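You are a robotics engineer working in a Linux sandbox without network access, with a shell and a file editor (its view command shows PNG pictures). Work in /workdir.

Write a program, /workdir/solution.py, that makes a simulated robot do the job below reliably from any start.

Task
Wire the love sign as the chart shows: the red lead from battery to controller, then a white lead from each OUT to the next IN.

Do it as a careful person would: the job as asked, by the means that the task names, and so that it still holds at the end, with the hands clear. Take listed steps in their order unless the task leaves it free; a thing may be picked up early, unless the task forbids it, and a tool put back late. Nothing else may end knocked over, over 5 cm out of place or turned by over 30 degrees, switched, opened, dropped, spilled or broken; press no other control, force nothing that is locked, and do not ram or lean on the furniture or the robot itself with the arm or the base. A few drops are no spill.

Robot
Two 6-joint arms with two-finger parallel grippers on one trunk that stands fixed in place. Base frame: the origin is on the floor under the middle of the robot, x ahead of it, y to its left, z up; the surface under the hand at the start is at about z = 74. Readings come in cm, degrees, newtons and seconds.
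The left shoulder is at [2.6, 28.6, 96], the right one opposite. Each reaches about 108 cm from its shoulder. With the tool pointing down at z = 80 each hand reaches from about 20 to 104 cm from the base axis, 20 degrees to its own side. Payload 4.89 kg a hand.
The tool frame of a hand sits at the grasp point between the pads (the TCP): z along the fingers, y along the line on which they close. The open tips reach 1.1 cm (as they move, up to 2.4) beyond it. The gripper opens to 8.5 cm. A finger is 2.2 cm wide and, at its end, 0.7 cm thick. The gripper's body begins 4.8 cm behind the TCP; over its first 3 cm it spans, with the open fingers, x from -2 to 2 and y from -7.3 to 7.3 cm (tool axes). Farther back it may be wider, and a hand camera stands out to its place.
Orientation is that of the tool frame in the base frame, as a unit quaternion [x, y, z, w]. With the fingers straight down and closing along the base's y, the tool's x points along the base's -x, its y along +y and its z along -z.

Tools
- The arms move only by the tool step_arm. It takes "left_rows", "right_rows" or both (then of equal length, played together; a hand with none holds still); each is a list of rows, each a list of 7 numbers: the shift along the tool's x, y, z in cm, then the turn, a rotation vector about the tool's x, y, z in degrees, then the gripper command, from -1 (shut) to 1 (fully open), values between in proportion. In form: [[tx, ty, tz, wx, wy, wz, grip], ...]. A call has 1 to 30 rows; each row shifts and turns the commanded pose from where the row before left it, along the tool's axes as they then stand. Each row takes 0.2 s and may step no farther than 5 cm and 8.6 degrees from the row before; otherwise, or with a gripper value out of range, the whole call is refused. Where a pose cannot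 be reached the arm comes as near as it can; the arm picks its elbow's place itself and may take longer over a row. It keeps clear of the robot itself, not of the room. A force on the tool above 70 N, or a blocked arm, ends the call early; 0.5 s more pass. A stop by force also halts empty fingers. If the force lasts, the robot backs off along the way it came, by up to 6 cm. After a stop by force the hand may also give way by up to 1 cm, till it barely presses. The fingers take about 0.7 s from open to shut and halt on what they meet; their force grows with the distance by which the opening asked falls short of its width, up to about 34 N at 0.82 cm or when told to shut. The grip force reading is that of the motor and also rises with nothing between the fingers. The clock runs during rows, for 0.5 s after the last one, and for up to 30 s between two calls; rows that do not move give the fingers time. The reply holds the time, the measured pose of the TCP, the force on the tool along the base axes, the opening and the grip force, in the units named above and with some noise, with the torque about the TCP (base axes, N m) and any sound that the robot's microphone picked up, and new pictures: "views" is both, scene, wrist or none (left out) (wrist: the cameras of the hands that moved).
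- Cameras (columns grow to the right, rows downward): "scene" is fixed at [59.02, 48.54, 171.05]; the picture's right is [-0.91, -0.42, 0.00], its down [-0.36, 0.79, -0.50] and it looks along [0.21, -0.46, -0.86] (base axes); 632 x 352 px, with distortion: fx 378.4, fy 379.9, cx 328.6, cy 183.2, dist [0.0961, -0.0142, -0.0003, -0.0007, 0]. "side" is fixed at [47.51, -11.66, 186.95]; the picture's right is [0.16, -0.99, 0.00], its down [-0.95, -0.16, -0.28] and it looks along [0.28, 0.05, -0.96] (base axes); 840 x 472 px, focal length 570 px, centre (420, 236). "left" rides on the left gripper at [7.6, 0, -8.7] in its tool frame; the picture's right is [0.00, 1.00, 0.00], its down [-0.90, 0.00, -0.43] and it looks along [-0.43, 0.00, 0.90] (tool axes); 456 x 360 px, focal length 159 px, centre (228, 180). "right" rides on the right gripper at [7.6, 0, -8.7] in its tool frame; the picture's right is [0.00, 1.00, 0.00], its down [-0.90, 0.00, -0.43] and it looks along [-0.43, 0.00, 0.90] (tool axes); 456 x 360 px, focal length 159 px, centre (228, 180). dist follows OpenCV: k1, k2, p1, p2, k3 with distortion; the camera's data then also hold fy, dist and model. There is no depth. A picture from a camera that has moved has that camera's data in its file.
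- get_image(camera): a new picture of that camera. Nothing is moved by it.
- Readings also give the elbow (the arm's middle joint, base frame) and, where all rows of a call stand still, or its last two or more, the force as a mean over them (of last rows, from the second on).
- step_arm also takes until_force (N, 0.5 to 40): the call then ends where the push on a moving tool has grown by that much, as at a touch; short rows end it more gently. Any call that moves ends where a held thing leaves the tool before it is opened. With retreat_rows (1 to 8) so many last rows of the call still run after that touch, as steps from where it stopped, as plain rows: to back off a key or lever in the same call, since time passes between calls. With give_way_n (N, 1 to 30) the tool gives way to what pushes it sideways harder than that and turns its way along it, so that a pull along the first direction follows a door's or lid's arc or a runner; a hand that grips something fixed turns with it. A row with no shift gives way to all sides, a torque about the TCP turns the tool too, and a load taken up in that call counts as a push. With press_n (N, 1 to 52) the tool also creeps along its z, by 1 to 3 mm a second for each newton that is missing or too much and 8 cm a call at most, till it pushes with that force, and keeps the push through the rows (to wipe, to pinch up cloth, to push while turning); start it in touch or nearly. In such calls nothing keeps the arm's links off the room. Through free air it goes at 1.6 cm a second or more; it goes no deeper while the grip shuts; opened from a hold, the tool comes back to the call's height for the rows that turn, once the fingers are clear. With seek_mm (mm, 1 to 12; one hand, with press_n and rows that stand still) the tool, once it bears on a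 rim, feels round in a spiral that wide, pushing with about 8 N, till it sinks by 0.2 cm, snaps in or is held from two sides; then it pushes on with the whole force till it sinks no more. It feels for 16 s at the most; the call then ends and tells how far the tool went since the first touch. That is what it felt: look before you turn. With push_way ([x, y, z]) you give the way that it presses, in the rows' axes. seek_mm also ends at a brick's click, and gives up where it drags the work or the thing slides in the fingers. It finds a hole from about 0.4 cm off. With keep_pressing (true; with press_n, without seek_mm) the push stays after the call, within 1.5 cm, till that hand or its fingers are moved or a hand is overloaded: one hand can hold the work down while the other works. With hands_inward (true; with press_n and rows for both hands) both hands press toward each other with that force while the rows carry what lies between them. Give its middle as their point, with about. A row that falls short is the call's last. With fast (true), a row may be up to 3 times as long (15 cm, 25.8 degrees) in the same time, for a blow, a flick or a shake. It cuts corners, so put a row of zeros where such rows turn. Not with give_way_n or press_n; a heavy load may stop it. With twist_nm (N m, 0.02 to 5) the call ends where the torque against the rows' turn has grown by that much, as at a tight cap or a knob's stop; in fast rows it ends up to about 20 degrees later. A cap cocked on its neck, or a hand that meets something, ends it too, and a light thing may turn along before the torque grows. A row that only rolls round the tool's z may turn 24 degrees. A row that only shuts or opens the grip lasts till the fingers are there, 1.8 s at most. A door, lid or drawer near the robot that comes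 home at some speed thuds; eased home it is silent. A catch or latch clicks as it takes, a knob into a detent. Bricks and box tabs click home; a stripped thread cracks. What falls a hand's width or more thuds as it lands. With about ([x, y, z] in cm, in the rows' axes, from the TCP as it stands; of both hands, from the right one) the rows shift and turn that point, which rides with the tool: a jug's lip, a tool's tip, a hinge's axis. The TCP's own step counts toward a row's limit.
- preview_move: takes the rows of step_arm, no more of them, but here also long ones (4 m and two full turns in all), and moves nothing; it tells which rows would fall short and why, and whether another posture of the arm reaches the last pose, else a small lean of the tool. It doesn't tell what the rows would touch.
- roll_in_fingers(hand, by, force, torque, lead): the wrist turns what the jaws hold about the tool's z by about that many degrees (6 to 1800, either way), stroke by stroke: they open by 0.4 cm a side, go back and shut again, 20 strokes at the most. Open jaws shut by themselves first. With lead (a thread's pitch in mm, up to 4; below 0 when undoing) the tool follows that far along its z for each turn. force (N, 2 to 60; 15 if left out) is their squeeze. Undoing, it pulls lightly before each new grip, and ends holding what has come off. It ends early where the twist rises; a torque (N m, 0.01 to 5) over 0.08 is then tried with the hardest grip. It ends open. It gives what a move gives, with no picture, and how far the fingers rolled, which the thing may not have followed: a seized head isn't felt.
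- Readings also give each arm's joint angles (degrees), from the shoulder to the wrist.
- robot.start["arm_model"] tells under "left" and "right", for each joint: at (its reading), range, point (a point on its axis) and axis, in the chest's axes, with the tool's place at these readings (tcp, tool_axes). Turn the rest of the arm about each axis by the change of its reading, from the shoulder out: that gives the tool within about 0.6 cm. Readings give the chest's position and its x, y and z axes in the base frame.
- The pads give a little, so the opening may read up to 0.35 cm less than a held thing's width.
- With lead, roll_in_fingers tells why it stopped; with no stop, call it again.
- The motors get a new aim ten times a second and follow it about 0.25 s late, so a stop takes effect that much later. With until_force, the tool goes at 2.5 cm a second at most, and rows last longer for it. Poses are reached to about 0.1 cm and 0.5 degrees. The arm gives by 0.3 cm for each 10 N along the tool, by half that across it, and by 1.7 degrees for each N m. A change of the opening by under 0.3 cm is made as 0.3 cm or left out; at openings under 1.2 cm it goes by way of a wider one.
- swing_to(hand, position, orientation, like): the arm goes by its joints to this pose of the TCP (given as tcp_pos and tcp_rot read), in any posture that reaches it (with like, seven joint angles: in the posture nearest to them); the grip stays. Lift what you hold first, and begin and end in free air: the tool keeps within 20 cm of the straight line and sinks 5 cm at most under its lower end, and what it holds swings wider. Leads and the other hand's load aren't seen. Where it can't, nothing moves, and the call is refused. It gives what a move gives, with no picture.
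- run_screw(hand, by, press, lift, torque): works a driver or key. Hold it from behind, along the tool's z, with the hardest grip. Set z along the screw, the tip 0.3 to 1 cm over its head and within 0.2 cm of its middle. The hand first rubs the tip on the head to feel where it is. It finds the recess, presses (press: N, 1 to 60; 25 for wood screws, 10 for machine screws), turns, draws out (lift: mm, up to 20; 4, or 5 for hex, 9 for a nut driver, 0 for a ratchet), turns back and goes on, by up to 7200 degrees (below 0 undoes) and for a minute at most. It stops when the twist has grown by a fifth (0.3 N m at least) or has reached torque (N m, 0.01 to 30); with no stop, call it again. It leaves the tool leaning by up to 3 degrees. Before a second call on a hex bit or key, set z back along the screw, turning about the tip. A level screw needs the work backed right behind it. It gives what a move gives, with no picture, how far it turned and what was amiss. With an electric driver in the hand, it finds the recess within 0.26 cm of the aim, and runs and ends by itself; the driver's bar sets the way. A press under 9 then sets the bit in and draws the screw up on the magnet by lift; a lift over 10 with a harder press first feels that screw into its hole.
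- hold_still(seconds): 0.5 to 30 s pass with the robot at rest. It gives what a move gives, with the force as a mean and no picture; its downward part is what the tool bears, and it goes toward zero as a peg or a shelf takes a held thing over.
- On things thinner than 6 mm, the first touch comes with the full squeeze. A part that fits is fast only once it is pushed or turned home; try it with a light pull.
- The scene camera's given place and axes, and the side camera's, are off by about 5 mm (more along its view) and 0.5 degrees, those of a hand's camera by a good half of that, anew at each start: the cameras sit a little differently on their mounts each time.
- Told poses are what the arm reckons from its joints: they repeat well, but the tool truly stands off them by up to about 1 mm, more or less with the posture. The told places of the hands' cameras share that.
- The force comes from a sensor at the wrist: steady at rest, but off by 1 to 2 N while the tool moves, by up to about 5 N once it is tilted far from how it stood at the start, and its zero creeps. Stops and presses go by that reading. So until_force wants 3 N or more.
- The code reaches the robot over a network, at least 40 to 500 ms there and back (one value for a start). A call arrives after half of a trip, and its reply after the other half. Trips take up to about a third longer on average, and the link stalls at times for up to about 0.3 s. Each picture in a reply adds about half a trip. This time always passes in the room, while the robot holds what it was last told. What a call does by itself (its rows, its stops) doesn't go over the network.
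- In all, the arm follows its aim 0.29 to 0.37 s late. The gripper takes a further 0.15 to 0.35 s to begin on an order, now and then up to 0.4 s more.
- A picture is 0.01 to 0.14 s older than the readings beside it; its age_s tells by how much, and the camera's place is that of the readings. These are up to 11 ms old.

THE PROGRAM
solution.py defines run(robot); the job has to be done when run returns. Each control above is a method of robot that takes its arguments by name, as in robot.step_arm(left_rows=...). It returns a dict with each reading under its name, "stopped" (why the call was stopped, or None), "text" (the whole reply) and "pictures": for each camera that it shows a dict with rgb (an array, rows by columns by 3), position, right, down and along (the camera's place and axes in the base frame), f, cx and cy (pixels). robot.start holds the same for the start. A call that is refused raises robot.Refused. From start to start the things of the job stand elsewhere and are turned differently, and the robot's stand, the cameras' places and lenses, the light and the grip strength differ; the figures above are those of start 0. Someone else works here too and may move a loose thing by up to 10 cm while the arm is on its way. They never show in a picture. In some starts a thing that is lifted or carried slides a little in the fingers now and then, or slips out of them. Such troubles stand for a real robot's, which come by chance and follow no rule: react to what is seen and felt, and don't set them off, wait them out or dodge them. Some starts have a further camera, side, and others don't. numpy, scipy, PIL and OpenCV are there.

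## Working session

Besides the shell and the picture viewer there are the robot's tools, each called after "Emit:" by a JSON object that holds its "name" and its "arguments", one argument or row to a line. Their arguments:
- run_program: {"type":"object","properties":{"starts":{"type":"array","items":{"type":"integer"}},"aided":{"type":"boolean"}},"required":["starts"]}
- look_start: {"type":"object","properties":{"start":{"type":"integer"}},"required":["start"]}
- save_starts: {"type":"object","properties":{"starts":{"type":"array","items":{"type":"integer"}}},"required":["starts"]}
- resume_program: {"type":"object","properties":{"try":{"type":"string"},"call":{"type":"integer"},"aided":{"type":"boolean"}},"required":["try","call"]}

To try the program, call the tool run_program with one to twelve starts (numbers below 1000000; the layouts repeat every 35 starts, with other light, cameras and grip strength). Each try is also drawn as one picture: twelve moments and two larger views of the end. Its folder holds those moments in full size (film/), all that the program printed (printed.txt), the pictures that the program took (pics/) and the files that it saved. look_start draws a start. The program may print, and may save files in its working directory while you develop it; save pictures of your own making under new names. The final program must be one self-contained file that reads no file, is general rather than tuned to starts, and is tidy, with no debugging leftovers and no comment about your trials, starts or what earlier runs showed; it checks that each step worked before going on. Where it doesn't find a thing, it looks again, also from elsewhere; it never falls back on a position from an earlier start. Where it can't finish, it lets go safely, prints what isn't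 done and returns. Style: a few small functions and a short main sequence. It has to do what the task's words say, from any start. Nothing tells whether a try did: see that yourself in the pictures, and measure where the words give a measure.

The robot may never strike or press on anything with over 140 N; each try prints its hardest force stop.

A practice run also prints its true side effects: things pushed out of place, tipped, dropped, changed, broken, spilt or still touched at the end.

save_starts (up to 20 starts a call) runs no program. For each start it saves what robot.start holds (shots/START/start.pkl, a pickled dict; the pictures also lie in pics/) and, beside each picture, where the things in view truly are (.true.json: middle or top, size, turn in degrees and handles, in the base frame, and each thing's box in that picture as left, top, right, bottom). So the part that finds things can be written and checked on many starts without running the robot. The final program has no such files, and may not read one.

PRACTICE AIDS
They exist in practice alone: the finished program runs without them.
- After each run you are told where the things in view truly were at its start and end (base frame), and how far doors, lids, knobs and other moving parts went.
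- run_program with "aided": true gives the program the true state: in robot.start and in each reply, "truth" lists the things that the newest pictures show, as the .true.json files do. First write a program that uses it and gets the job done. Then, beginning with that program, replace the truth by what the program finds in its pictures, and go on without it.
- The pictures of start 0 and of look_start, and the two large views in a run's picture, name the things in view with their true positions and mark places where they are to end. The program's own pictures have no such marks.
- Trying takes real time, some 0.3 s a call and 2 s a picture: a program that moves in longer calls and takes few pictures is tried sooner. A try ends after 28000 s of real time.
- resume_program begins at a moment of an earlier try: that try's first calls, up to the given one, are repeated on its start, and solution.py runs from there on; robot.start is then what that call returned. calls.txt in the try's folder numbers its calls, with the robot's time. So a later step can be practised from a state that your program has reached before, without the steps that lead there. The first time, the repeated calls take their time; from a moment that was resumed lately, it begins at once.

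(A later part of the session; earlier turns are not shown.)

```bash
cd /workdir && sed -n 440,880p solution.py
```

```text
        self.yaw, self.lean, self.roll = yaw, lean, roll
        return not self.reply["stopped"]

    def go(self, points, *angles, **options):
        if not self.move(points, *angles, **options):
            raise Setback(f"the {self.side} arm was stopped ({self.reply['stopped']})")

    def press(self, way, force, pivot, dip):
        """Push along a level way while dipping the held thing's nose about a point."""
        inverse = self.rotation.inv()
        self.send([[0.0, 0.0, 0.0, 0.0, dip / 3, 0.0]] * 3 + [np.zeros(6)] * 2, press_n=force,
                  push_way=inverse.apply(way).tolist(), about=inverse.apply(pivot - self.read("tcp_pos")).tolist())

    def shut(self, widths):
        self.opening, self.widths, self.sounds = 0.0, widths, ""
        self.send([np.zeros(6)])
        self.check_grip()

    def check_grip(self):
        if not self.widths[0] < self.read("grip_width") < self.widths[1]:
            raise Setback("the fingers do not hold the lead")

    def carry(self, points, yaw=None, pace=2.0, **options):
        self.go(points, yaw, pace=pace, **options)
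        self.check_grip()

    def let_go(self):
        self.opening = NARROW_OPENING
        self.send([np.zeros(6)])
        self.move(self.point + 7.0 * UP)

    def put_down(self, row):
        if self.read("grip_width") > CORD_GRIP[0]:
            point = self.point + max(0.0, row.depth(self.point) - 24.0) * row.inward
            self.move([point, np.r_[point[:2], row.table + PLUG_RADIUS + 0.2]], pace=0.5, until_force=5.0)
        self.let_go()

    def look(self):
        return Camera(self.robot.get_image(camera=self.side)["pictures"][self.side], self.mount)

    def look_from(self, point, yaw, lean):
        self.go(point, yaw, lean)
        return self.look()

    @property
    def parked(self):
        return gap(self.point, self.home) < 1.0

    def park(self):
        if not self.parked:
            self.move(np.r_[self.point[:2], max(self.point[2], self.home[2] - 14.0)], lean=self.lean)
            self.move(self.home, 0.0)


class Cell:
    """Both hands and what is known of the sign."""

    def __init__(self, robot):
        self.robot, self.hands = robot, [Hand(robot, "left"), Hand(robot, "right")]
        self.row, self.surveyed, self.tried, self.sidestep = None, [], [], 0.0

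    def use(self, hand):
        for other in self.hands:
            if other is not hand:
                other.park()
        return hand

    def nearest(self, point):
        return self.use(min(self.hands, key=lambda hand: gap(hand.base, point)))


# ---------------------------------------------------------------- the sign

def merged(rings):
    """One ring for each socket, from left to right; of two sights of a socket the earlier counts."""
    kept = []
    for ring in rings:
        if all(gap(ring.point, other.point) > 3.0 for other in kept):
            kept.append(ring)
    return sorted(kept, key=lambda ring: -ring.point[1])


def study_sockets(hand, sidestep):
    """Find the sockets on this hand's side and use them to calibrate its camera."""
    level = NOMINAL_TABLE + SOCKET_HEIGHT
    for ahead, aside in product((63.0, 53.0), (12.0, 28.0, -4.0)):
        rings = merged(find_rings(hand.look_from([ahead, aside * hand.sign, level + 14.0], 0.0, 45.0), level))
        if len(rings) >= 5:
            break
    else:
        raise Setback("the sockets are not in sight")
    middle = min((ring.point for ring in rings[1:-1]), key=lambda point: abs(point[1] - 14.0 * hand.sign))
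    views = [((-11, 0, 8.5), 0, 45), ((-8.5, 7, 5.5), -55, 30), ((-8.5, -7, 5.5), 55, 30), ((-6.5, 0, 6), 0, 15),
             ((-6.5, 9 * hand.sign, 6), 0, 25), ((-18, 16 * hand.sign, 10), 0, 45)]
    pictures = [hand.look_from(middle + [0, sidestep, 0] + offset, yaw, lean).picture for offset, yaw, lean in views]
    hand.mount, level = calibrate(pictures[:-1], level)
    cameras = [Camera(picture, hand.mount) for picture in pictures]
    return [(np.linalg.norm(ring.point - camera.position), ring)
            for camera in cameras for ring in find_rings(camera, level)]


def find_row(cell):
    sights = [sight for hand in cell.hands for sight in study_sockets(cell.use(hand), cell.sidestep)]
    rings = merged(ring for _, ring in sorted(sights, key=lambda sight: sight[0]))
    if [ring.red for ring in rings] != [True] * 2 + [False] * 8:
        raise Setback("the two red and eight white sockets are not all in sight")
    cell.row = Row([ring.point for ring in rings])
    return True


def find_socket(hand, row, index, views):
    """Look at an empty socket from one place after another until it is seen, and note where it is."""
    for back, aside, height, lean in views:
        place = row.sockets[index] - back * row.inward + aside * row.left + height * UP
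        if row.locate(hand.look_from(place, row.facing, lean), index):
            return True
    return False


def back_box(cell, index):
    """Slide a socket's box square against the rail, which has to hold it against the plug."""
    row = cell.row
    middle = row.sockets[index] + (-1) ** index * SOCKET_PITCH / 2 * row.left + 0.8 * UP
    hand = cell.nearest(middle)
    hand.opening = 7.0
    hand.go([middle - 5.5 * row.inward + 8.0 * UP, middle - 5.5 * row.inward], row.facing, 15.0)
    for _ in range(6):
        hand.move(middle + (row.depth(middle) - 0.6) * row.inward, lean=15.0, pace=0.3, until_force=20.0)
        if row.depth(hand.point) < 1.15:
            break
    row.sockets[index] += (hand.point - middle) @ row.inward * row.inward + 1.0 * row.inward
    hand.move(hand.point - 2.0 * row.inward + 1.0 * UP, lean=15.0)
    hand.opening = NARROW_OPENING
    hand.go(hand.point + 4.0 * UP, lean=15.0)
    if not find_socket(hand, row, index, CLOSE_VIEWS) or row.askew[index]:
        raise Setback("a box does not stand against the rail")
    return True


# ---------------------------------------------------------------- choosing

def view_table(cell, point):
    row = cell.row
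    place = point + (row.depth(point) - 13.5) * row.inward + cell.sidestep * row.left
    return cell.nearest(place).look_from(np.r_[place[:2], row.table + 22.0], row.facing, 10.0)


def survey(cell, red):
    """The leads of one colour that lie loose, once for each of their plugs."""
    row = cell.row
    places = np.linspace(row.sockets[0] + 13.0 * row.left, row.sockets[-1] - 13.0 * row.left, 5)
    if cell.hands[0].parked:
        places = places[::-1]
    table = Map([view_table(cell, place) for place in places], row)
    cell.surveyed = [plug for plug in table.plugs(red) if not row.seated(plug)]
    return [table.lead(plug, *table.follow(red, plug, cell.surveyed)) for plug in cell.surveyed]


def plugged_leads(cell, camera, sockets):
    """The leads in some sockets, each with its free plug if it has one; plugs that lie as surveyed are not theirs."""
    row, table, red = cell.row, Map([camera], cell.row), sockets[0] < 2
    tails = camera.meet(camera.project(row.seat(sockets) - PLUG_TAIL * row.inward), table.corner, UP)
    ends = [Plug(tail + PLUG_TAIL * row.inward, row.facing, 1.0) for tail in tails]
    loose = [plug for plug in table.plugs(red)
             if not row.seated(plug) and not any(unmoved(plug, old) for old in cell.surveyed)]
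    traces = [table.follow(red, end, ends + loose) for end in ends]
    return [table.lead(free_plug(loose, path, found), path[::-1], end) for end, (path, found) in zip(ends, traces)]


def free_plug(loose, path, found):
    """The loose plug that a cord was traced into, or else one whose tail lies at the kink where the trace ended."""
    if found:
        return next((plug for plug in loose if plug is found), None)
    return next((plug for plug in loose if gap(tail_point(plug), path[-1]) < 3.0), None)


def unmoved(plug, old):
    return gap(plug.point, old.point) < 1.0 and abs(wrap(plug.yaw - old.yaw)) < 25


def can_grip(hand, row, point, yaw, roll=0.0):
    """Whether the hand reaches there and keeps clear of the boxes and letters."""
    rotation, _ = hand.posture(point, yaw, LEAN, roll)
    return hand.reaches(point, yaw, roll) and not row.blocks(point + rotation.apply(GRIPPER_CORNERS))


def takers_for(cell, index):
    """The hands that reach a socket."""
    seat = cell.row.seat(index) - HOLD_BACK * cell.row.inward
    return [hand for hand in cell.hands if hand.reaches(seat, cell.row.facing)] or [cell.nearest(seat)]


def holds_on(cell, lead):
    """The ways to grip a lead: by its plug, with the hand upright or rolled, or by the cord some way back from it."""
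    beyond = PLUG_TAIL + (0.0 if lead.plug else CORD_LENGTH - len(lead.path) * CORD_STEP)
    places = [(lead.path[i], bearing(lead.path[i - 2] - lead.path[i + 2]), 0.0, beyond + i * CORD_STEP)
              for i in range(3, len(lead.path) - 12, 2)]
    if lead.plug:
        places += [(grip_point(lead.plug), lead.plug.yaw, roll, 0.0) for roll in (0.0, 10.0, -10.0)]
    for hand, (point, yaw, roll, back) in product(cell.hands, places):
        point = np.r_[point[:2], cell.row.table + PLUG_RADIUS]
        if can_grip(hand, cell.row, point, yaw, roll):
            yield Hold(hand, point, yaw, roll, back, lead)


def hold_cost(cell, index, hold):
    """Prefer a plug in the open, in reach of the socket's hand, near any pinch of its cord, on the leftmost lead."""
    row, between_fingers = cell.row, lattice(np.arange(-1.25, 1.3, 0.125), np.arange(-2.0, 2.1, 0.25))
    crowding = np.mean(hold.lead.clutter(placed(between_fingers, hold.point, hold.yaw)) > 0.5)
    return (700 * crowding + 120 * (hold.back > 0) + 3 * hold.back + 40 * (hold.hand not in takers_for(cell, index))
            + 5 * abs(hold.roll) + 100 * (hold.lead.far is None) + 80 * row.among_loops(hold.point)
            + 150 * sum(gap(hold.point, point) < 2.0 for point in cell.tried) + 6 * row.pinches(hold.lead.path).argmax()
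            - 3 * hold.lead.path.mean(0) @ row.left + 0.2 * gap(hold.point, hold.hand.base))


def place_costs(cell, index, lead, places):
    """For some (point, yaw) places of a lead's plug, best first, how hard it would be to take it there for a socket."""
    row, takers = cell.row, takers_for(cell, index)
    spots = lattice(np.arange(-16.0, 3.1, 0.25), np.arange(-5.0, 5.1, 0.25))
    weights = np.where(spots[:, 0] < -3.0, 0.3 * np.exp(-(spots[:, 1] / 2.0) ** 2), np.exp(-(spots[:, 1] / 3.5) ** 2))
    costs = 2.5 * np.arange(len(places))
    for number, (point, yaw) in enumerate(places):
        point = np.r_[point[:2], row.table + PLUG_RADIUS]
        costs[number] += 1400 * np.average(lead.clutter(placed(spots, point, yaw)), weights=weights)
        for nearby in placed(lattice((0.0,), (-2.5, 2.5)), point, yaw):
            costs[number] += 120 * (not any(can_grip(hand, row, nearby, yaw) for hand in takers))
    return costs


def best_hold(cell, index, leads, extra_costs):
    options = [(hold_cost(cell, index, hold) + extra, hold)
               for lead, extra in zip(leads, extra_costs) for hold in holds_on(cell, lead)]
    if not options:
        raise Setback("no lead lies where it can be taken")
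    return min(options, key=lambda option: option[0])[1]


# ---------------------------------------------------------------- handling

def take(cell, hold, red):
    """Grip a lead, a plug only after a closer look; gives how far above their nominal height the fingers shut."""
    row, hand, point, yaw = cell.row, cell.use(hold.hand), hold.point, hold.yaw
    cell.tried.append(point)
    hand.opening = NARROW_OPENING
    hand.go(point + 8.5 * UP, yaw)
    if hold.back == 0:
        table = Map([hand.look()], row, PLUG_RADIUS)
        plug, reverse = (table.fit_plug(table.layers[red], hold.lead.plug.point, way) for way in (yaw, yaw + 180.0))
        point, yaw = np.r_[grip_point(plug)[:2], point[2]], plug.yaw
        if plug.score < max(0.3, reverse.score) or gap(point, hold.point) > 1.2:
            raise Setback("the plug does not lie as it was seen")
    angles = yaw, 0.0 if hold.back else LEAN, hold.roll
    hand.go([point + 3.0 * UP, point + 1.4 * UP], *angles)
    hand.move(point - 0.5 * UP, *angles, pace=0.15, until_force=4.0)
    if hold.back == 0 and hold.roll == 0:
        hand.go(hand.point + 0.08 * UP)
    hand.shut(CORD_GRIP if hold.back else PLUG_GRIP)
    return hand.point[2] - point[2]


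def hoist(hold, row):
    """Lift the held lead until it hangs free, and stop if it snags; from under a box it is drawn straight up."""
    hand, pinched = hold.hand, hold.lead.path[row.pinches(hold.lead.path)]
    low = hand.point + 3.0 * UP
    clear = low - max(0.0, 9.0 - row.depth(low)) * row.inward
    if len(pinched):
        above = pinched[0] + (row.depth(pinched[0]) - 2.5) * row.inward + 7.0 * UP
        clear = above if can_grip(hand, row, above, hand.yaw) else clear
    hand.carry([low, clear])
    hand.carry(hand.within_reach(np.r_[clear[:2], row.table + HANG_HEIGHT]), pace=0.5, until_force=6.0)


def lay(hold, row, end, yaw):
    """Lift the held lead clear, then lay it out straight behind the fingers, which end at the given place."""
    hand = hold.hand
    hoist(hold, row)
    heights = np.arange(28.0, end[2] - row.table, -2.0)
    path = [np.r_[(end - 24.0 * (height / 28.0) ** 2 * heading(yaw))[:2], row.table + height] for height in heights]
    hand.carry(np.r_[path[0][:2], row.table + HANG_HEIGHT], yaw)
    hand.robot.hold_still(seconds=2.0)
    hand.carry(path + [end])


def push_in(hand, row):
    travel = row.depth(hand.point) - PLUG_HALF - HOLD_BACK
    hand.move(hand.point + (travel + 1.2) * row.inward, pace=0.15, until_force=22.0)


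def push_home(hand, row, index, rise):
    """Push the held plug into a socket, rocking it if it sticks; lets go and is true only once it has clicked."""
    if not find_socket(hand, row, index, CLOSE_VIEWS) or row.askew[index]:
        return False
    ready = row.seat(index) - (HOLD_BACK + PIN_LENGTH + 0.8) * row.inward + (rise + PLUG_SAG) * UP
    hand.carry(ready + 1.5 * UP, row.facing)
    for lift in (0.0, 0.25, -0.25):
        hand.carry(ready + lift * UP)
        hand.go(ready + lift * UP)
        push_in(hand, row)
        for dip in (0.0, 3.0, 3.0, -9.0):
            if not hand.clicked:
                hand.press(row.inward, 24.0, hand.point + (HOLD_BACK + PLUG_HALF + PIN_LENGTH / 2) * row.inward, dip)
        if hand.clicked:
            row.clicked[index] = True
            hand.let_go()
            return True
    hand.go([ready, ready - 3.0 * row.inward + 3.0 * UP], pace=1.0)
    return False


def plug_first(cell, index):
    """Plug a loose lead into an OUT socket with its other end laid ready, or else lay it where that can be done."""
    row, leads = cell.row, survey(cell, index < 2)
    end, yaws = row.sockets[index] - 5.5 * row.inward + 3.0 * UP, row.facing + np.array([65, 70, 60, 75, 80, 57, 85])
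    landings = [(end - LANDING_DISTANCE * heading(yaw - 2.5), yaw + 193.0) for yaw in yaws]
    landing_costs = partial(place_costs, cell, index + 1, places=landings)
    hold = best_hold(cell, index, leads, [landing_costs(lead).min() for lead in leads])
    hand, rise = hold.hand, take(cell, hold, index < 2)
    if hold.back == 0 and hand in takers_for(cell, index):
        lay(hold, row, end, yaws[landing_costs(hold.lead).argmin()])
        if push_home(hand, row, index, rise):
            return
    yaw = row.facing - 90.0 * hand.sign
    places = [((row.face - depth) * row.inward + ahead * heading(yaw), yaw)
              for ahead, depth in product((4, 0, 8), (19, 17, 21, 15, 12))]
    point = places[place_costs(cell, index, hold.lead, places).argmin()][0] - hold.back * heading(yaw)
    lay(hold, row, np.r_[point[:2], hold.point[2] + rise + 0.1], yaw)
    hand.let_go()


def plug_second(cell, index, lead):
    """Plug in the free end of a lead that is plugged in next door, or else move it to where that can be done."""
    row, hold = cell.row, best_hold(cell, index, [lead], [0.0])
    hand, rise = hold.hand, take(cell, hold, index < 2)
    hand.carry(hand.point + 4.0 * UP + 1.5 * heading(bearing(row.sockets[index] - hand.point)))
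    if hold.back == 0 and hand in takers_for(cell, index) and push_home(hand, row, index, rise):
        return
    anchor, side = row.sockets[index ^ 1] - 5.5 * row.inward, (-1) ** index
    yaws = row.facing + side * np.array([115, 125, 105, 135, 100, 145, 160])
    places = [(anchor + distance * heading(yaw), yaw - 15.0 * side) for distance, yaw in product((21.0, 17.0), yaws)]
    point, yaw = places[place_costs(cell, index, lead, places).argmin()]
    point = np.r_[(point - hold.back * heading(yaw))[:2], hold.point[2] + rise + 0.1]
    hand.carry([point + 4.0 * UP, point], yaw)
    hand.let_go()


def correct(cell, index, plug, pull):
    """Grip a plug that sits in a socket, and either pull it out and lay it down or push it back to the rail."""
    row, hand = cell.row, cell.use(takers_for(cell, index)[0])
    point = np.r_[grip_point(plug)[:2], row.level]
    hand.opening = NARROW_OPENING
    hand.go([point + 6.0 * UP, point], row.facing)
    hand.shut(PLUG_GRIP)
    if pull:
        down = np.r_[(point - 8.0 * row.inward)[:2], row.table + PLUG_RADIUS + 0.2]
        hand.carry([point - 3.0 * row.inward, down], pace=1.0)
    else:
        push_in(hand, row)
    hand.let_go()


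def plug_in_socket(cell, camera, index):
    """The plug that sits in a socket, whose box may have slid; none if the socket is seen to be empty."""
    row, raised = cell.row, Map([camera], cell.row, SOCKET_HEIGHT)
    offsets = [aside * row.left - back * row.inward for aside, back in product((0.0, 1.8, -1.8), (0.0, 2.0, 4.0))]
    fits = (raised.fit_plug(raised.layers[index < 2], row.seat(index) + offset, row.facing) for offset in offsets)
    plug = next((fit for fit in fits if fit.score > 0.6 and abs(wrap(fit.yaw - row.facing)) < 25), None)
    expected = plug and row.clicked[index]
    if not expected or row.depth(plug.point) >= HOME_DEPTH:
        views = WIDE_VIEWS if expected else WIDE_VIEWS + CLOSE_VIEWS
        if row.locate(camera, index) or find_socket(cell.nearest(row.sockets[index]), row, index, views):
            row.clicked[index] = False
            return None
    if not plug:
        raise Setback("a socket is not in sight")
    row.sockets[index] += (plug.point - row.sockets[index]) @ row.left * row.left
    return plug


def advance(cell, out):
    """Look at an OUT and the IN after it and do the next thing that they need; true once a lead joins them."""
    row, camera = cell.row, view_table(cell, cell.row.sockets[out + 1] - 5.0 * cell.row.left)
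    plugs = {index: plug_in_socket(cell, camera, index) for index in (out, out + 1)}
    filled = [index for index in plugs if plugs[index]]
    astray = [index for index in filled if not row.clicked[index] or row.depth(plugs[index].point) >= HOME_DEPTH]
    askew = [index for index in plugs if index not in filled and row.askew[index]]
    if astray:
        correct(cell, astray[0], plugs[astray[0]], pull=not row.clicked[astray[0]])
    elif askew:
        back_box(cell, askew[0])
    elif not filled:
        plug_first(cell, out)
    elif len(filled) == 1:
        lead, = plugged_leads(cell, camera, filled)
        if not lead.plug:
            lead, = plugged_leads(cell, view_table(cell, lead.path[0]), filled)
        plug_second(cell, filled[0] ^ 1, lead)
    elif any(lead.plug for lead in plugged_leads(cell, camera, filled)):
        correct(cell, out + 1, plugs[out + 1], pull=True)
    else:
        return True
    return False


def persist(step, cell, *arguments):
    """Repeat a step until it reports success; after a setback, put down what is held and look from elsewhere."""
    cell.tried, cell.sidestep = [], 0.0
    for attempt in range(ATTEMPTS):
        try:
            if step(cell, *arguments):
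                return True
        except (Setback, cell.robot.Refused) as setback:
            print("Trying again:", setback)
            cell.sidestep = (4.0, -4.0, 0.0)[attempt % 3]
            for hand in cell.hands:
                if hand.opening == 0.0:
                    hand.put_down(cell.row)
    return False


def run(robot):
    cell, links = Cell(robot), range(len(BOXES) - 1)
    wired = [False for _ in links]
    if persist(find_row, cell):
        for end_socket in (2 * len(links) - 1, 0):
            persist(back_box, cell, end_socket)
        for link in [*links, *links]:  # the second round checks every lead again and mends what came loose
            if link == 0 or wired[0]:
                wired[link] = persist(advance, cell, 2 * link)
    for hand in cell.hands:
        hand.park()
    for link in links:
        if not wired[link]:
            print(f"Not done: the lead from {BOXES[link]} to {BOXES[link + 1]}")
```

Emit:
{"name": "run_program", "arguments": {
  "starts": [81234,152867,240519,333781,407263,498107,523456,645902,758313,812649,877015,963248],
  "aided": false
}}

```text
start 81234: the program ran to its end; ended at 720 s after 368 calls; force stops 0; side effects: none; picture: runs/047_start81234/film.png
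truly, at the start (base frame, cm): red lead middle [77.4, 17.4, 74.4]; red plug middle [78.4, 32.2, 74.7], turned -6.0 degrees; red plug middle [75.4, 2.6, 74.7], turned 174.0 degrees; white lead middle [69.5, 26.4, 74.4]; white plug middle [69.0, 41.3, 74.7], turned -177.0 degrees; white plug middle [71.2, 11.5, 74.7], turned 0.0 degrees; white lead middle [71.0, 16.0, 74.3]; white plug middle [75.6, 30.1, 74.7], turned -31.0 degrees; white plug middle [69.8, 1.2, 74.7], turned -178.0 degrees; white lead middle [74.8, -30.5, 74.4]; white plug middle [74.8, -15.5, 74.7], turned -178.0 degrees; white plug middle [75.7, -45.4, 74.7], turned 2.0 degrees; white lead middle [81.3, -26.3, 74.3]; white plug middle [80.3, -11.4, 74.7], turned 2.0 degrees; white plug middle [81.4, -41.2, 74.7], turned -178.0 degrees; sign battery middle [88.8, 28.6, 76.6], turned -86.0 degrees
truly, at the end (base frame, cm): red lead middle [75.5, 21.2, 75.1]; red plug middle [83.5, 17.7, 76.3], turned 89.0 degrees; red plug middle [83.5, 25.3, 76.3], turned -91.0 degrees; white lead middle [75.4, 8.3, 75.1]; white plug middle [83.5, 11.2, 76.3], turned 89.0 degrees; white plug middle [83.5, 4.7, 76.3], turned -91.0 degrees; white lead middle [75.3, -4.9, 75.2]; white plug middle [83.5, -1.8, 76.3], turned -88.0 degrees; white plug middle [83.5, -8.2, 76.3], turned -90.0 degrees; white lead middle [75.3, -31.1, 75.2]; white plug middle [83.5, -35.0, 76.3], turned 94.0 degrees; white plug middle [83.5, -27.7, 76.3], turned -88.0 degrees; white lead middle [75.4, -18.8, 75.3]; white plug middle [83.5, -14.7, 76.3], turned -93.0 degrees; white plug middle [83.5, -21.3, 76.3], turned -89.0 degrees

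start 152867: the program ran to its end; ended at 719 s after 344 calls; force stops 0; side effects: none; picture: runs/047_start152867/film.png
truly, at the start (base frame, cm): red lead middle [86.3, 21.6, 74.4]; red plug middle [89.2, 36.3, 74.7], turned -13.0 degrees; red plug middle [82.5, 7.2, 74.7], turned 167.0 degrees; white lead middle [73.5, 19.2, 74.4]; white plug middle [74.6, 34.1, 74.7], turned 178.0 degrees; white plug middle [73.5, 4.3, 74.7], turned -2.0 degrees; white lead middle [80.4, 9.0, 74.3]; white plug middle [78.3, 23.8, 74.7], turned 6.0 degrees; white plug middle [81.6, -5.9, 74.7], turned -174.0 degrees; white lead middle [81.6, -35.8, 74.4]; white plug middle [85.3, -21.3, 74.7], turned 168.0 degrees; white plug middle [78.8, -50.5, 74.7], turned -12.0 degrees; white lead middle [74.1, -22.4, 74.3]; white plug middle [77.2, -7.8, 74.7], turned -14.0 degrees; white plug middle [70.0, -36.7, 74.7], turned 166.0 degrees
truly, at the end (base frame, cm): red lead middle [80.3, 15.7, 75.2]; red plug middle [88.5, 19.6, 76.3], turned -90.0 degrees; red plug middle [88.5, 12.7, 76.3], turned -90.0 degrees; white lead middle [80.3, 3.0, 75.2]; white plug middle [88.5, 6.2, 76.3], turned 89.0 degrees; white plug middle [88.5, -0.3, 76.3], turned -93.0 degrees; white lead middle [80.4, -10.5, 75.2]; white plug middle [88.5, -13.3, 76.3], turned 90.0 degrees; white plug middle [88.5, -6.7, 76.3], turned -89.0 degrees; white lead middle [80.3, -36.1, 75.3]; white plug middle [88.5, -40.2, 76.3], turned 90.0 degrees; white plug middle [88.5, -32.7, 76.3], turned 88.0 degrees; white lead middle [80.3, -23.0, 75.1]; white plug middle [88.5, -26.2, 76.3], turned -87.0 degrees; white plug middle [88.5, -19.8, 76.3], turned -90.0 degrees

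start 240519: the program ran to its end; ended at 750 s after 346 calls; force stops 0; side effects: none; picture: runs/047_start240519/film.png
truly, at the start (base frame, cm): red lead middle [77.4, 17.4, 74.4]; red plug middle [78.4, 32.2, 74.7], turned -6.0 degrees; red plug middle [75.4, 2.6, 74.7], turned 174.0 degrees; white lead middle [69.5, 26.4, 74.4]; white plug middle [69.0, 41.3, 74.7], turned -177.0 degrees; white plug middle [71.2, 11.5, 74.7], turned 0.0 degrees; white lead middle [71.0, 16.0, 74.3]; white plug middle [75.6, 30.1, 74.7], turned -31.0 degrees; white plug middle [69.8, 1.2, 74.7], turned -178.0 degrees; white lead middle [74.8, -30.5, 74.4]; white plug middle [74.8, -15.5, 74.7], turned -178.0 degrees; white plug middle [75.7, -45.4, 74.7], turned 2.0 degrees; white lead middle [81.3, -26.3, 74.3]; white plug middle [80.3, -11.4, 74.7], turned 2.0 degrees; white plug middle [81.4, -41.2, 74.7], turned -178.0 degrees; sign battery middle [88.8, 28.6, 76.6], turned -86.0 degrees
truly, at the end (base frame, cm): red lead middle [75.4, 21.2, 75.1]; red plug middle [83.5, 17.7, 76.3], turned 89.0 degrees; red plug middle [83.5, 25.2, 76.3], turned -86.0 degrees; white lead middle [75.4, 8.3, 75.2]; white plug middle [83.5, 11.2, 76.3], turned 97.0 degrees; white plug middle [83.5, 4.7, 76.3], turned -89.0 degrees; white lead middle [75.3, -5.0, 75.2]; white plug middle [83.5, -1.8, 76.3], turned -91.0 degrees; white plug middle [83.5, -8.3, 76.3], turned -90.0 degrees; white lead middle [75.3, -31.1, 75.1]; white plug middle [83.5, -35.0, 76.3], turned -92.0 degrees; white plug middle [83.5, -27.8, 76.2], turned -92.0 degrees; white lead middle [75.4, -18.8, 75.2]; white plug middle [83.5, -14.8, 76.3], turned -90.0 degrees; white plug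 middle [83.5, -21.3, 76.3], turned -89.0 degrees

start 333781: the program ran to its end; ended at 716 s after 353 calls; force stops 0; side effects: none; picture: runs/047_start333781/film.png
truly, at the start (base frame, cm): red lead middle [84.3, 18.3, 74.4]; red plug middle [80.9, 32.8, 74.7], turned 11.0 degrees; red plug middle [86.8, 3.5, 74.7], turned -169.0 degrees; white lead middle [74.1, 21.0, 74.3]; white plug middle [73.9, 35.9, 74.7], turned -177.0 degrees; white plug middle [75.4, 6.1, 74.7], turned 3.0 degrees; white lead middle [72.3, 13.2, 74.3]; white plug middle [72.9, 28.1, 74.7], turned -4.0 degrees; white plug middle [70.8, -1.7, 74.7], turned 176.0 degrees; white lead middle [83.2, -23.1, 74.4]; white plug middle [86.6, -8.6, 74.7], turned 169.0 degrees; white plug middle [80.7, -37.8, 74.7], turned -11.0 degrees; white lead middle [67.7, -21.4, 74.3]; white plug middle [66.7, -6.5, 74.7], turned 2.0 degrees; white plug middle [67.8, -36.3, 74.7], turned -178.0 degrees; sign battery middle [92.5, 34.1, 76.6], turned -77.0 degrees
truly, at the end (base frame, cm): red lead middle [80.3, 26.5, 75.1]; red plug middle [88.5, 30.6, 76.2], turned -78.0 degrees; red plug middle [88.5, 22.7, 76.3], turned -90.0 degrees; white lead middle [80.4, 13.1, 75.1]; white plug middle [88.5, 16.2, 76.3], turned 89.0 degrees; white plug middle [88.5, 9.7, 76.3], turned -91.0 degrees; white lead middle [80.3, 0.0, 75.2]; white plug middle [88.5, 3.2, 76.2], turned -81.0 degrees; white plug middle [88.5, -3.3, 76.3], turned -90.0 degrees; white lead middle [80.3, -25.8, 75.2]; white plug middle [88.5, -29.4, 76.3], turned 90.0 degrees; white plug middle [88.5, -22.7, 76.3], turned 88.0 degrees; white lead middle [80.3, -13.4, 75.3]; white plug middle [88.5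, -16.3, 76.4], turned 169.0 degrees; white plug middle [88.5, -9.7, 76.3], turned -90.0 degrees

start 407263: the program ran to its end; ended at 770 s after 351 calls; force stops 0; side effects: none; picture: runs/047_start407263/film.png
truly, at the start (base frame, cm): red lead middle [79.4, 21.8, 74.4]; red plug middle [79.6, 36.7, 74.7], turned -3.0 degrees; red plug middle [78.2, 6.9, 74.7], turned 177.0 degrees; white lead middle [74.6, 26.7, 74.4]; white plug middle [76.0, 41.5, 74.7], turned 176.0 degrees; white plug middle [74.1, 11.7, 74.7], turned -4.0 degrees; white lead middle [64.4, 25.2, 74.3]; white plug middle [67.3, 39.8, 74.7], turned -13.0 degrees; white plug middle [60.4, 10.8, 74.7], turned 167.0 degrees; white lead middle [78.9, -20.0, 74.5]; white plug middle [78.6, -5.3, 74.7], turned -3.0 degrees; white plug middle [83.6, -33.9, 74.7], turned -154.0 degrees; white lead middle [78.0, -30.8, 74.3]; white plug middle [78.8, -15.9, 74.7], turned -4.0 degrees; white plug middle [76.3, -45.6, 74.7], turned 176.0 degrees; sign battery middle [87.6, 27.9, 76.6], turned -93.0 degrees
truly, at the end (base frame, cm): red lead middle [75.2, 21.0, 75.2]; red plug middle [83.5, 24.6, 76.3], turned -86.0 degrees; red plug middle [83.5, 17.7, 76.3], turned -90.0 degrees; white lead middle [75.4, 8.3, 75.1]; white plug middle [83.5, 11.2, 76.3], turned 85.0 degrees; white plug middle [83.5, 4.7, 76.3], turned -92.0 degrees; white lead middle [75.3, -5.4, 75.4]; white plug middle [83.5, -1.8, 76.2], turned -85.0 degrees; white plug middle [83.5, -8.2, 76.3], turned -89.0 degrees; white lead middle [75.4, -30.6, 75.1]; white plug middle [83.5, -27.7, 76.3], turned 86.0 degrees; white plug middle [83.5, -34.2, 76.3], turned -90.0 degrees; white lead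 middle [75.3, -18.1, 75.2]; white plug middle [83.5, -21.3, 76.3], turned 86.0 degrees; white plug middle [83.5, -14.7, 76.3], turned -91.0 degrees

start 498107: the program ran to its end; ended at 749 s after 366 calls; force stops 0; side effects: none; picture: runs/047_start498107/film.png
truly, at the start (base frame, cm): red lead middle [86.3, 21.7, 74.4]; red plug middle [89.2, 36.3, 74.7], turned -13.0 degrees; red plug middle [82.5, 7.2, 74.7], turned 167.0 degrees; white lead middle [73.5, 19.2, 74.4]; white plug middle [74.5, 34.1, 74.7], turned 178.0 degrees; white plug middle [73.5, 4.3, 74.7], turned -2.0 degrees; white lead middle [80.4, 9.1, 74.3]; white plug middle [78.3, 23.8, 74.7], turned 6.0 degrees; white plug middle [81.6, -5.8, 74.7], turned -174.0 degrees; white lead middle [81.6, -35.8, 74.4]; white plug middle [85.3, -21.3, 74.7], turned 168.0 degrees; white plug middle [78.8, -50.4, 74.7], turned -12.0 degrees; white lead middle [74.1, -22.3, 74.3]; white plug middle [77.2, -7.7, 74.7], turned -14.0 degrees; white plug middle [70.1, -36.7, 74.7], turned 166.0 degrees; neon v letter middle [94.3, -29.4, 82.1], turned -90.0 degrees
truly, at the end (base frame, cm): red lead middle [80.3, 15.7, 75.2]; red plug middle [88.5, 19.6, 76.3], turned -90.0 degrees; red plug middle [88.5, 12.8, 76.3], turned -90.0 degrees; white lead middle [80.3, 3.1, 75.2]; white plug middle [88.5, 6.3, 76.3], turned 92.0 degrees; white plug middle [88.5, -0.2, 76.3], turned -91.0 degrees; white lead middle [80.4, -10.5, 75.1]; white plug middle [88.5, -13.2, 76.3], turned 77.0 degrees; white plug middle [88.5, -6.7, 76.2], turned -97.0 degrees; white lead middle [80.3, -36.1, 75.3]; white plug middle [88.5, -40.2, 76.3], turned 91.0 degrees; white plug middle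 [88.5, -32.7, 76.3], turned 89.0 degrees; white lead middle [80.3, -23.0, 75.1]; white plug middle [88.5, -26.2, 76.3], turned -91.0 degrees; white plug middle [88.5, -19.7, 76.3], turned -91.0 degrees

start 523456: the program ran to its end; ended at 712 s after 345 calls; force stops 0; side effects: none; picture: runs/047_start523456/film.png
truly, at the start (base frame, cm): red lead middle [81.6, 12.9, 74.4]; red plug middle [82.0, 27.9, 74.7], turned -3.0 degrees; red plug middle [80.2, -1.9, 74.7], turned 177.0 degrees; white lead middle [73.1, 23.5, 74.4]; white plug middle [74.5, 38.4, 74.7], turned 177.0 degrees; white plug middle [72.8, 8.6, 74.7], turned -3.0 degrees; white lead middle [65.3, 12.7, 74.3]; white plug middle [63.7, 27.5, 74.7], turned 4.0 degrees; white plug middle [66.0, -2.2, 74.7], turned -176.0 degrees; white lead middle [70.4, -24.9, 74.4]; white plug middle [76.9, -11.5, 74.7], turned 156.0 degrees; white plug middle [64.8, -38.8, 74.7], turned -24.0 degrees; white lead middle [59.2, -18.1, 74.3]; white plug middle [59.4, -3.2, 74.7], turned -3.0 degrees; white plug middle [58.0, -33.0, 74.7], turned 177.0 degrees; sign controller middle [89.2, 14.5, 76.6], turned -90.0 degrees
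truly, at the end (base frame, cm): red lead middle [75.4, 20.9, 75.1]; red plug middle [83.5, 17.8, 76.3], turned 86.0 degrees; red plug middle [83.5, 24.3, 76.3], turned -92.0 degrees; white lead middle [75.4, 8.5, 75.1]; white plug middle [83.5, 11.4, 76.3], turned 90.0 degrees; white plug middle [83.5, 4.8, 76.3], turned -93.0 degrees; white lead middle [75.3, -4.9, 75.2]; white plug middle [83.5, -1.7, 76.3], turned -85.0 degrees; white plug middle [83.5, -8.2, 76.3], turned -90.0 degrees; white lead middle [75.3, -31.0, 75.1]; white plug middle [83.5, -35.1, 76.3], turned 84.0 degrees; white plug middle [83.5, -27.7, 76.3], turned -96.0 degrees; white lead middle [75.4, -18.6, 75.1]; white plug middle [83.5, -21.2, 76.3], turned 87.0 degrees; white plug middle [83.5, -14.7, 76.3], turned -91.0 degrees

start 645902: the program ran to its end; ended at 746 s after 372 calls; force stops 0; side effects: none; picture: runs/047_start645902/film.png
truly, at the start (base frame, cm): red lead middle [77.0, 16.8, 74.4]; red plug middle [76.9, 31.8, 74.7], turned -1.0 degrees; red plug middle [76.1, 1.9, 74.7], turned 179.0 degrees; white lead middle [69.8, 25.6, 74.4]; white plug middle [72.1, 40.3, 74.7], turned 173.0 degrees; white plug middle [68.6, 10.7, 74.7], turned -7.0 degrees; white lead middle [61.1, 14.9, 74.3]; white plug middle [59.8, 29.8, 74.7], turned 3.0 degrees; white plug middle [61.3, -0.1, 74.7], turned -177.0 degrees; white lead middle [72.7, -14.6, 74.4]; white plug middle [69.5, 0.0, 74.7], turned -165.0 degrees; white plug middle [77.0, -28.9, 74.7], turned 15.0 degrees; white lead middle [79.5, -20.7, 74.3]; white plug middle [78.5, -5.8, 74.7], turned 2.0 degrees; white plug middle [79.5, -35.6, 74.7], turned -178.0 degrees; sign battery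 middle [89.2, 27.5, 76.6], turned -90.0 degrees
truly, at the end (base frame, cm): red lead middle [75.2, 20.8, 75.2]; red plug middle [83.5, 24.2, 76.3], turned -89.0 degrees; red plug middle [83.5, 17.7, 76.3], turned -90.0 degrees; white lead middle [75.4, 8.1, 75.2]; white plug middle [83.5, 11.2, 76.3], turned 89.0 degrees; white plug middle [83.5, 4.7, 76.3], turned -71.0 degrees; white lead middle [75.3, -5.2, 75.2]; white plug middle [83.5, -1.8, 76.3], turned -89.0 degrees; white plug middle [83.5, -8.2, 76.3], turned -90.0 degrees; white lead middle [75.3, -17.9, 75.3]; white plug middle [83.5, -21.3, 76.3], turned 96.0 degrees; white plug middle [83.5, -14.7, 76.3], turned -92.0 degrees; white lead middle [75.3, -30.8, 75.1]; white plug middle [83.5, -34.2, 76.3], turned 72.0 degrees; white plug middle [83.5, -27.7, 76.3], turned -91.0 degrees

start 758313: the program ran to its end; ended at 786 s after 400 calls; force stops 0; side effects: none; picture: runs/047_start758313/film.png
truly, at the start (base frame, cm): red lead middle [79.4, 21.8, 74.4]; red plug middle [79.6, 36.7, 74.7], turned -3.0 degrees; red plug middle [78.2, 6.9, 74.7], turned 177.0 degrees; white lead middle [74.6, 26.7, 74.4]; white plug middle [76.0, 41.5, 74.7], turned 176.0 degrees; white plug middle [74.1, 11.7, 74.7], turned -4.0 degrees; white lead middle [64.4, 25.2, 74.3]; white plug middle [67.3, 39.8, 74.7], turned -13.0 degrees; white plug middle [60.4, 10.8, 74.7], turned 167.0 degrees; white lead middle [78.9, -20.0, 74.5]; white plug middle [78.6, -5.3, 74.7], turned -3.0 degrees; white plug middle [83.6, -33.9, 74.7], turned -154.0 degrees; white lead middle [78.0, -30.8, 74.3]; white plug middle [78.8, -15.9, 74.7], turned -4.0 degrees; white plug middle [76.3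, -45.6, 74.7], turned 176.0 degrees; sign battery middle [87.6, 27.9, 76.6], turned -93.0 degrees
truly, at the end (base frame, cm): red lead middle [75.2, 21.1, 75.2]; red plug middle [83.5, 24.7, 76.3], turned -91.0 degrees; red plug middle [83.5, 17.7, 76.3], turned -90.0 degrees; white lead middle [75.4, 8.3, 75.2]; white plug middle [83.5, 11.2, 76.3], turned 87.0 degrees; white plug middle [83.5, 4.7, 76.3], turned -88.0 degrees; white lead middle [76.0, -6.0, 75.1]; white plug middle [83.5, -1.8, 76.3], turned -92.0 degrees; white plug middle [83.4, -8.2, 76.1], turned -97.0 degrees; white lead middle [75.4, -30.4, 75.2]; white plug middle [83.5, -27.8, 76.3], turned -90.0 degrees; white plug middle [83.5, -34.2, 76.3], turned -90.0 degrees; white lead middle [75.3, -18.1, 75.2]; white plug middle [83.5, -21.3, 76.3], turned 93.0 degrees; white plug middle [83.5, -14.7, 76.3], turned -90.0 degrees
Trying again: the fingers do not hold the lead

start 812649: the program ran to its end; ended at 765 s after 344 calls; force stops 0; side effects: none; picture: runs/047_start812649/film.png
truly, at the start (base frame, cm): red lead middle [80.0, 22.1, 74.4]; red plug middle [78.8, 37.0, 74.7], turned 3.0 degrees; red plug middle [80.2, 7.2, 74.7], turned -177.0 degrees; white lead middle [76.7, 12.1, 74.4]; white plug middle [78.5, 26.9, 74.7], turned 175.0 degrees; white plug middle [75.9, -2.8, 74.7], turned -5.0 degrees; white lead middle [68.2, 21.7, 74.3]; white plug middle [67.0, 36.6, 74.7], turned 3.0 degrees; white plug middle [68.5, 6.8, 74.7], turned -177.0 degrees; white lead middle [79.2, -19.8, 74.4]; white plug middle [79.8, -4.9, 74.7], turned 180.0 degrees; white plug middle [79.7, -34.7, 74.7], turned 0.0 degrees; white lead middle [67.4, -28.8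, 74.3]; white plug middle [61.2, -15.2, 74.7], turned 23.0 degrees; white plug middle [72.7, -42.8, 74.7], turned -157.0 degrees; sign battery middle [88.0, 27.7, 76.6], turned -91.0 degrees
truly, at the end (base frame, cm): red lead middle [75.3, 20.8, 75.2]; red plug middle [83.5, 24.5, 76.3], turned -85.0 degrees; red plug middle [83.5, 17.8, 76.3], turned -90.0 degrees; white lead middle [75.3, -4.8, 75.2]; white plug middle [83.5, -8.2, 76.3], turned 89.0 degrees; white plug middle [83.5, -1.7, 76.3], turned -89.0 degrees; white lead middle [75.3, 8.0, 75.2]; white plug middle [83.5, 11.3, 76.3], turned -90.0 degrees; white plug middle [83.5, 4.8, 76.3], turned -90.0 degrees; white lead middle [75.3, -30.6, 75.3]; white plug middle [83.5, -34.2, 76.3], turned 90.0 degrees; white plug middle [83.5, -27.7, 76.3], turned 88.0 degrees; white lead middle [75.3, -18.0, 75.3]; white plug middle [83.5, -14.7, 76.3], turned -90.0 degrees; white plug middle [83.5, -21.2, 76.3], turned -87.0 degrees

start 877015: the program ran to its end; ended at 711 s after 362 calls; force stops 0; side effects: none; picture: runs/047_start877015/film.png
truly, at the start (base frame, cm): red lead middle [83.4, 20.0, 74.4]; red plug middle [80.0, 34.5, 74.7], turned 11.0 degrees; red plug middle [85.9, 5.3, 74.7], turned -169.0 degrees; white lead middle [70.8, 10.3, 74.5]; white plug middle [65.5, 24.3, 74.7], turned -157.0 degrees; white plug middle [77.0, -3.2, 74.7], turned 23.0 degrees; white lead middle [70.2, 16.6, 74.3]; white plug middle [71.7, 31.5, 74.7], turned -8.0 degrees; white plug middle [67.7, 1.9, 74.7], turned 172.0 degrees; white lead middle [84.7, -20.1, 74.4]; white plug middle [85.4, -5.2, 74.7], turned 179.0 degrees; white plug middle [85.0, -35.1, 74.7],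 turned -1.0 degrees; white lead middle [67.2, -22.0, 74.3]; white plug middle [63.3, -7.6, 74.7], turned 13.0 degrees; white plug middle [70.2, -36.6, 74.7], turned -167.0 degrees; neon v letter middle [94.3, -24.5, 82.1], turned -90.0 degrees
truly, at the end (base frame, cm): red lead middle [80.2, 20.9, 75.2]; red plug middle [88.5, 24.2, 76.3], turned -90.0 degrees; red plug middle [88.5, 17.7, 76.3], turned -91.0 degrees; white lead middle [80.4, 8.3, 75.2]; white plug middle [88.5, 11.2, 76.3], turned 91.0 degrees; white plug middle [88.5, 4.7, 76.3], turned -91.0 degrees; white lead middle [80.3, -5.0, 75.2]; white plug middle [88.5, -8.2, 76.3], turned 89.0 degrees; white plug middle [88.5, -1.7, 76.3], turned -81.0 degrees; white lead middle [80.2, -30.6, 75.2]; white plug middle [88.5, -34.2, 76.3], turned 89.0 degrees; white plug middle [88.5, -27.7, 76.2], turned 100.0 degrees; white lead middle [80.3, -18.2, 75.3]; white plug middle [88.5, -21.3, 76.3], turned -100.0 degrees; white plug middle [88.5, -14.7, 76.3], turned -94.0 degrees

start 963248: the program ran to its end; ended at 766 s after 375 calls; force stops 0; side effects: none; picture: runs/047_start963248/film.png
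truly, at the start (base frame, cm): red lead middle [78.4, 18.4, 74.3]; red plug middle [76.9, 33.2, 74.7], turned 4.0 degrees; red plug middle [78.9, 3.4, 74.7], turned -176.0 degrees; white lead middle [74.7, 11.6, 74.4]; white plug middle [79.7, 25.6, 74.7], turned 162.0 degrees; white plug middle [70.7, -2.8, 74.7], turned -18.0 degrees; white lead middle [68.8, 20.2, 74.3]; white plug middle [72.1, 34.7, 74.7], turned -15.0 degrees; white plug middle [64.6, 5.8, 74.7], turned 165.0 degrees; white lead middle [74.6, -20.2, 74.4]; white plug middle [75.9, -5.4, 74.7], turned 177.0 degrees; white plug middle [74.3, -35.2, 74.7], turned -3.0 degrees; white lead middle [78.0, -30.9, 74.3]; white plug middle [79.4, -16.1, 74.7], turned -7.0 degrees; white plug middle [75.7, -45.7, 74.7], turned 173.0 degrees
truly, at the end (base frame, cm): red lead middle [75.3, 21.0, 75.2]; red plug middle [83.5, 25.1, 76.3], turned -90.0 degrees; red plug middle [83.5, 17.7, 76.3], turned -90.0 degrees; white lead middle [75.3, 8.2, 75.2]; white plug middle [83.5, 4.7, 76.3], turned 90.0 degrees; white plug middle [83.5, 11.2, 76.3], turned 91.0 degrees; white lead middle [75.3, -5.1, 75.2]; white plug middle [83.5, -1.8, 76.3], turned -89.0 degrees; white plug middle [83.5, -8.3, 76.3], turned -90.0 degrees; white lead middle [75.2, -18.0, 75.3]; white plug middle [83.5, -21.3, 76.3], turned 90.0 degrees; white plug middle [83.5, -14.8, 76.2], turned 93.0 degrees; white lead middle [75.4, -31.4, 75.1]; white plug middle [83.5, -35.1, 76.3], turned 88.0 degrees; white plug middle [83.5, -27.8, 76.3], turned -91.0 degrees
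```

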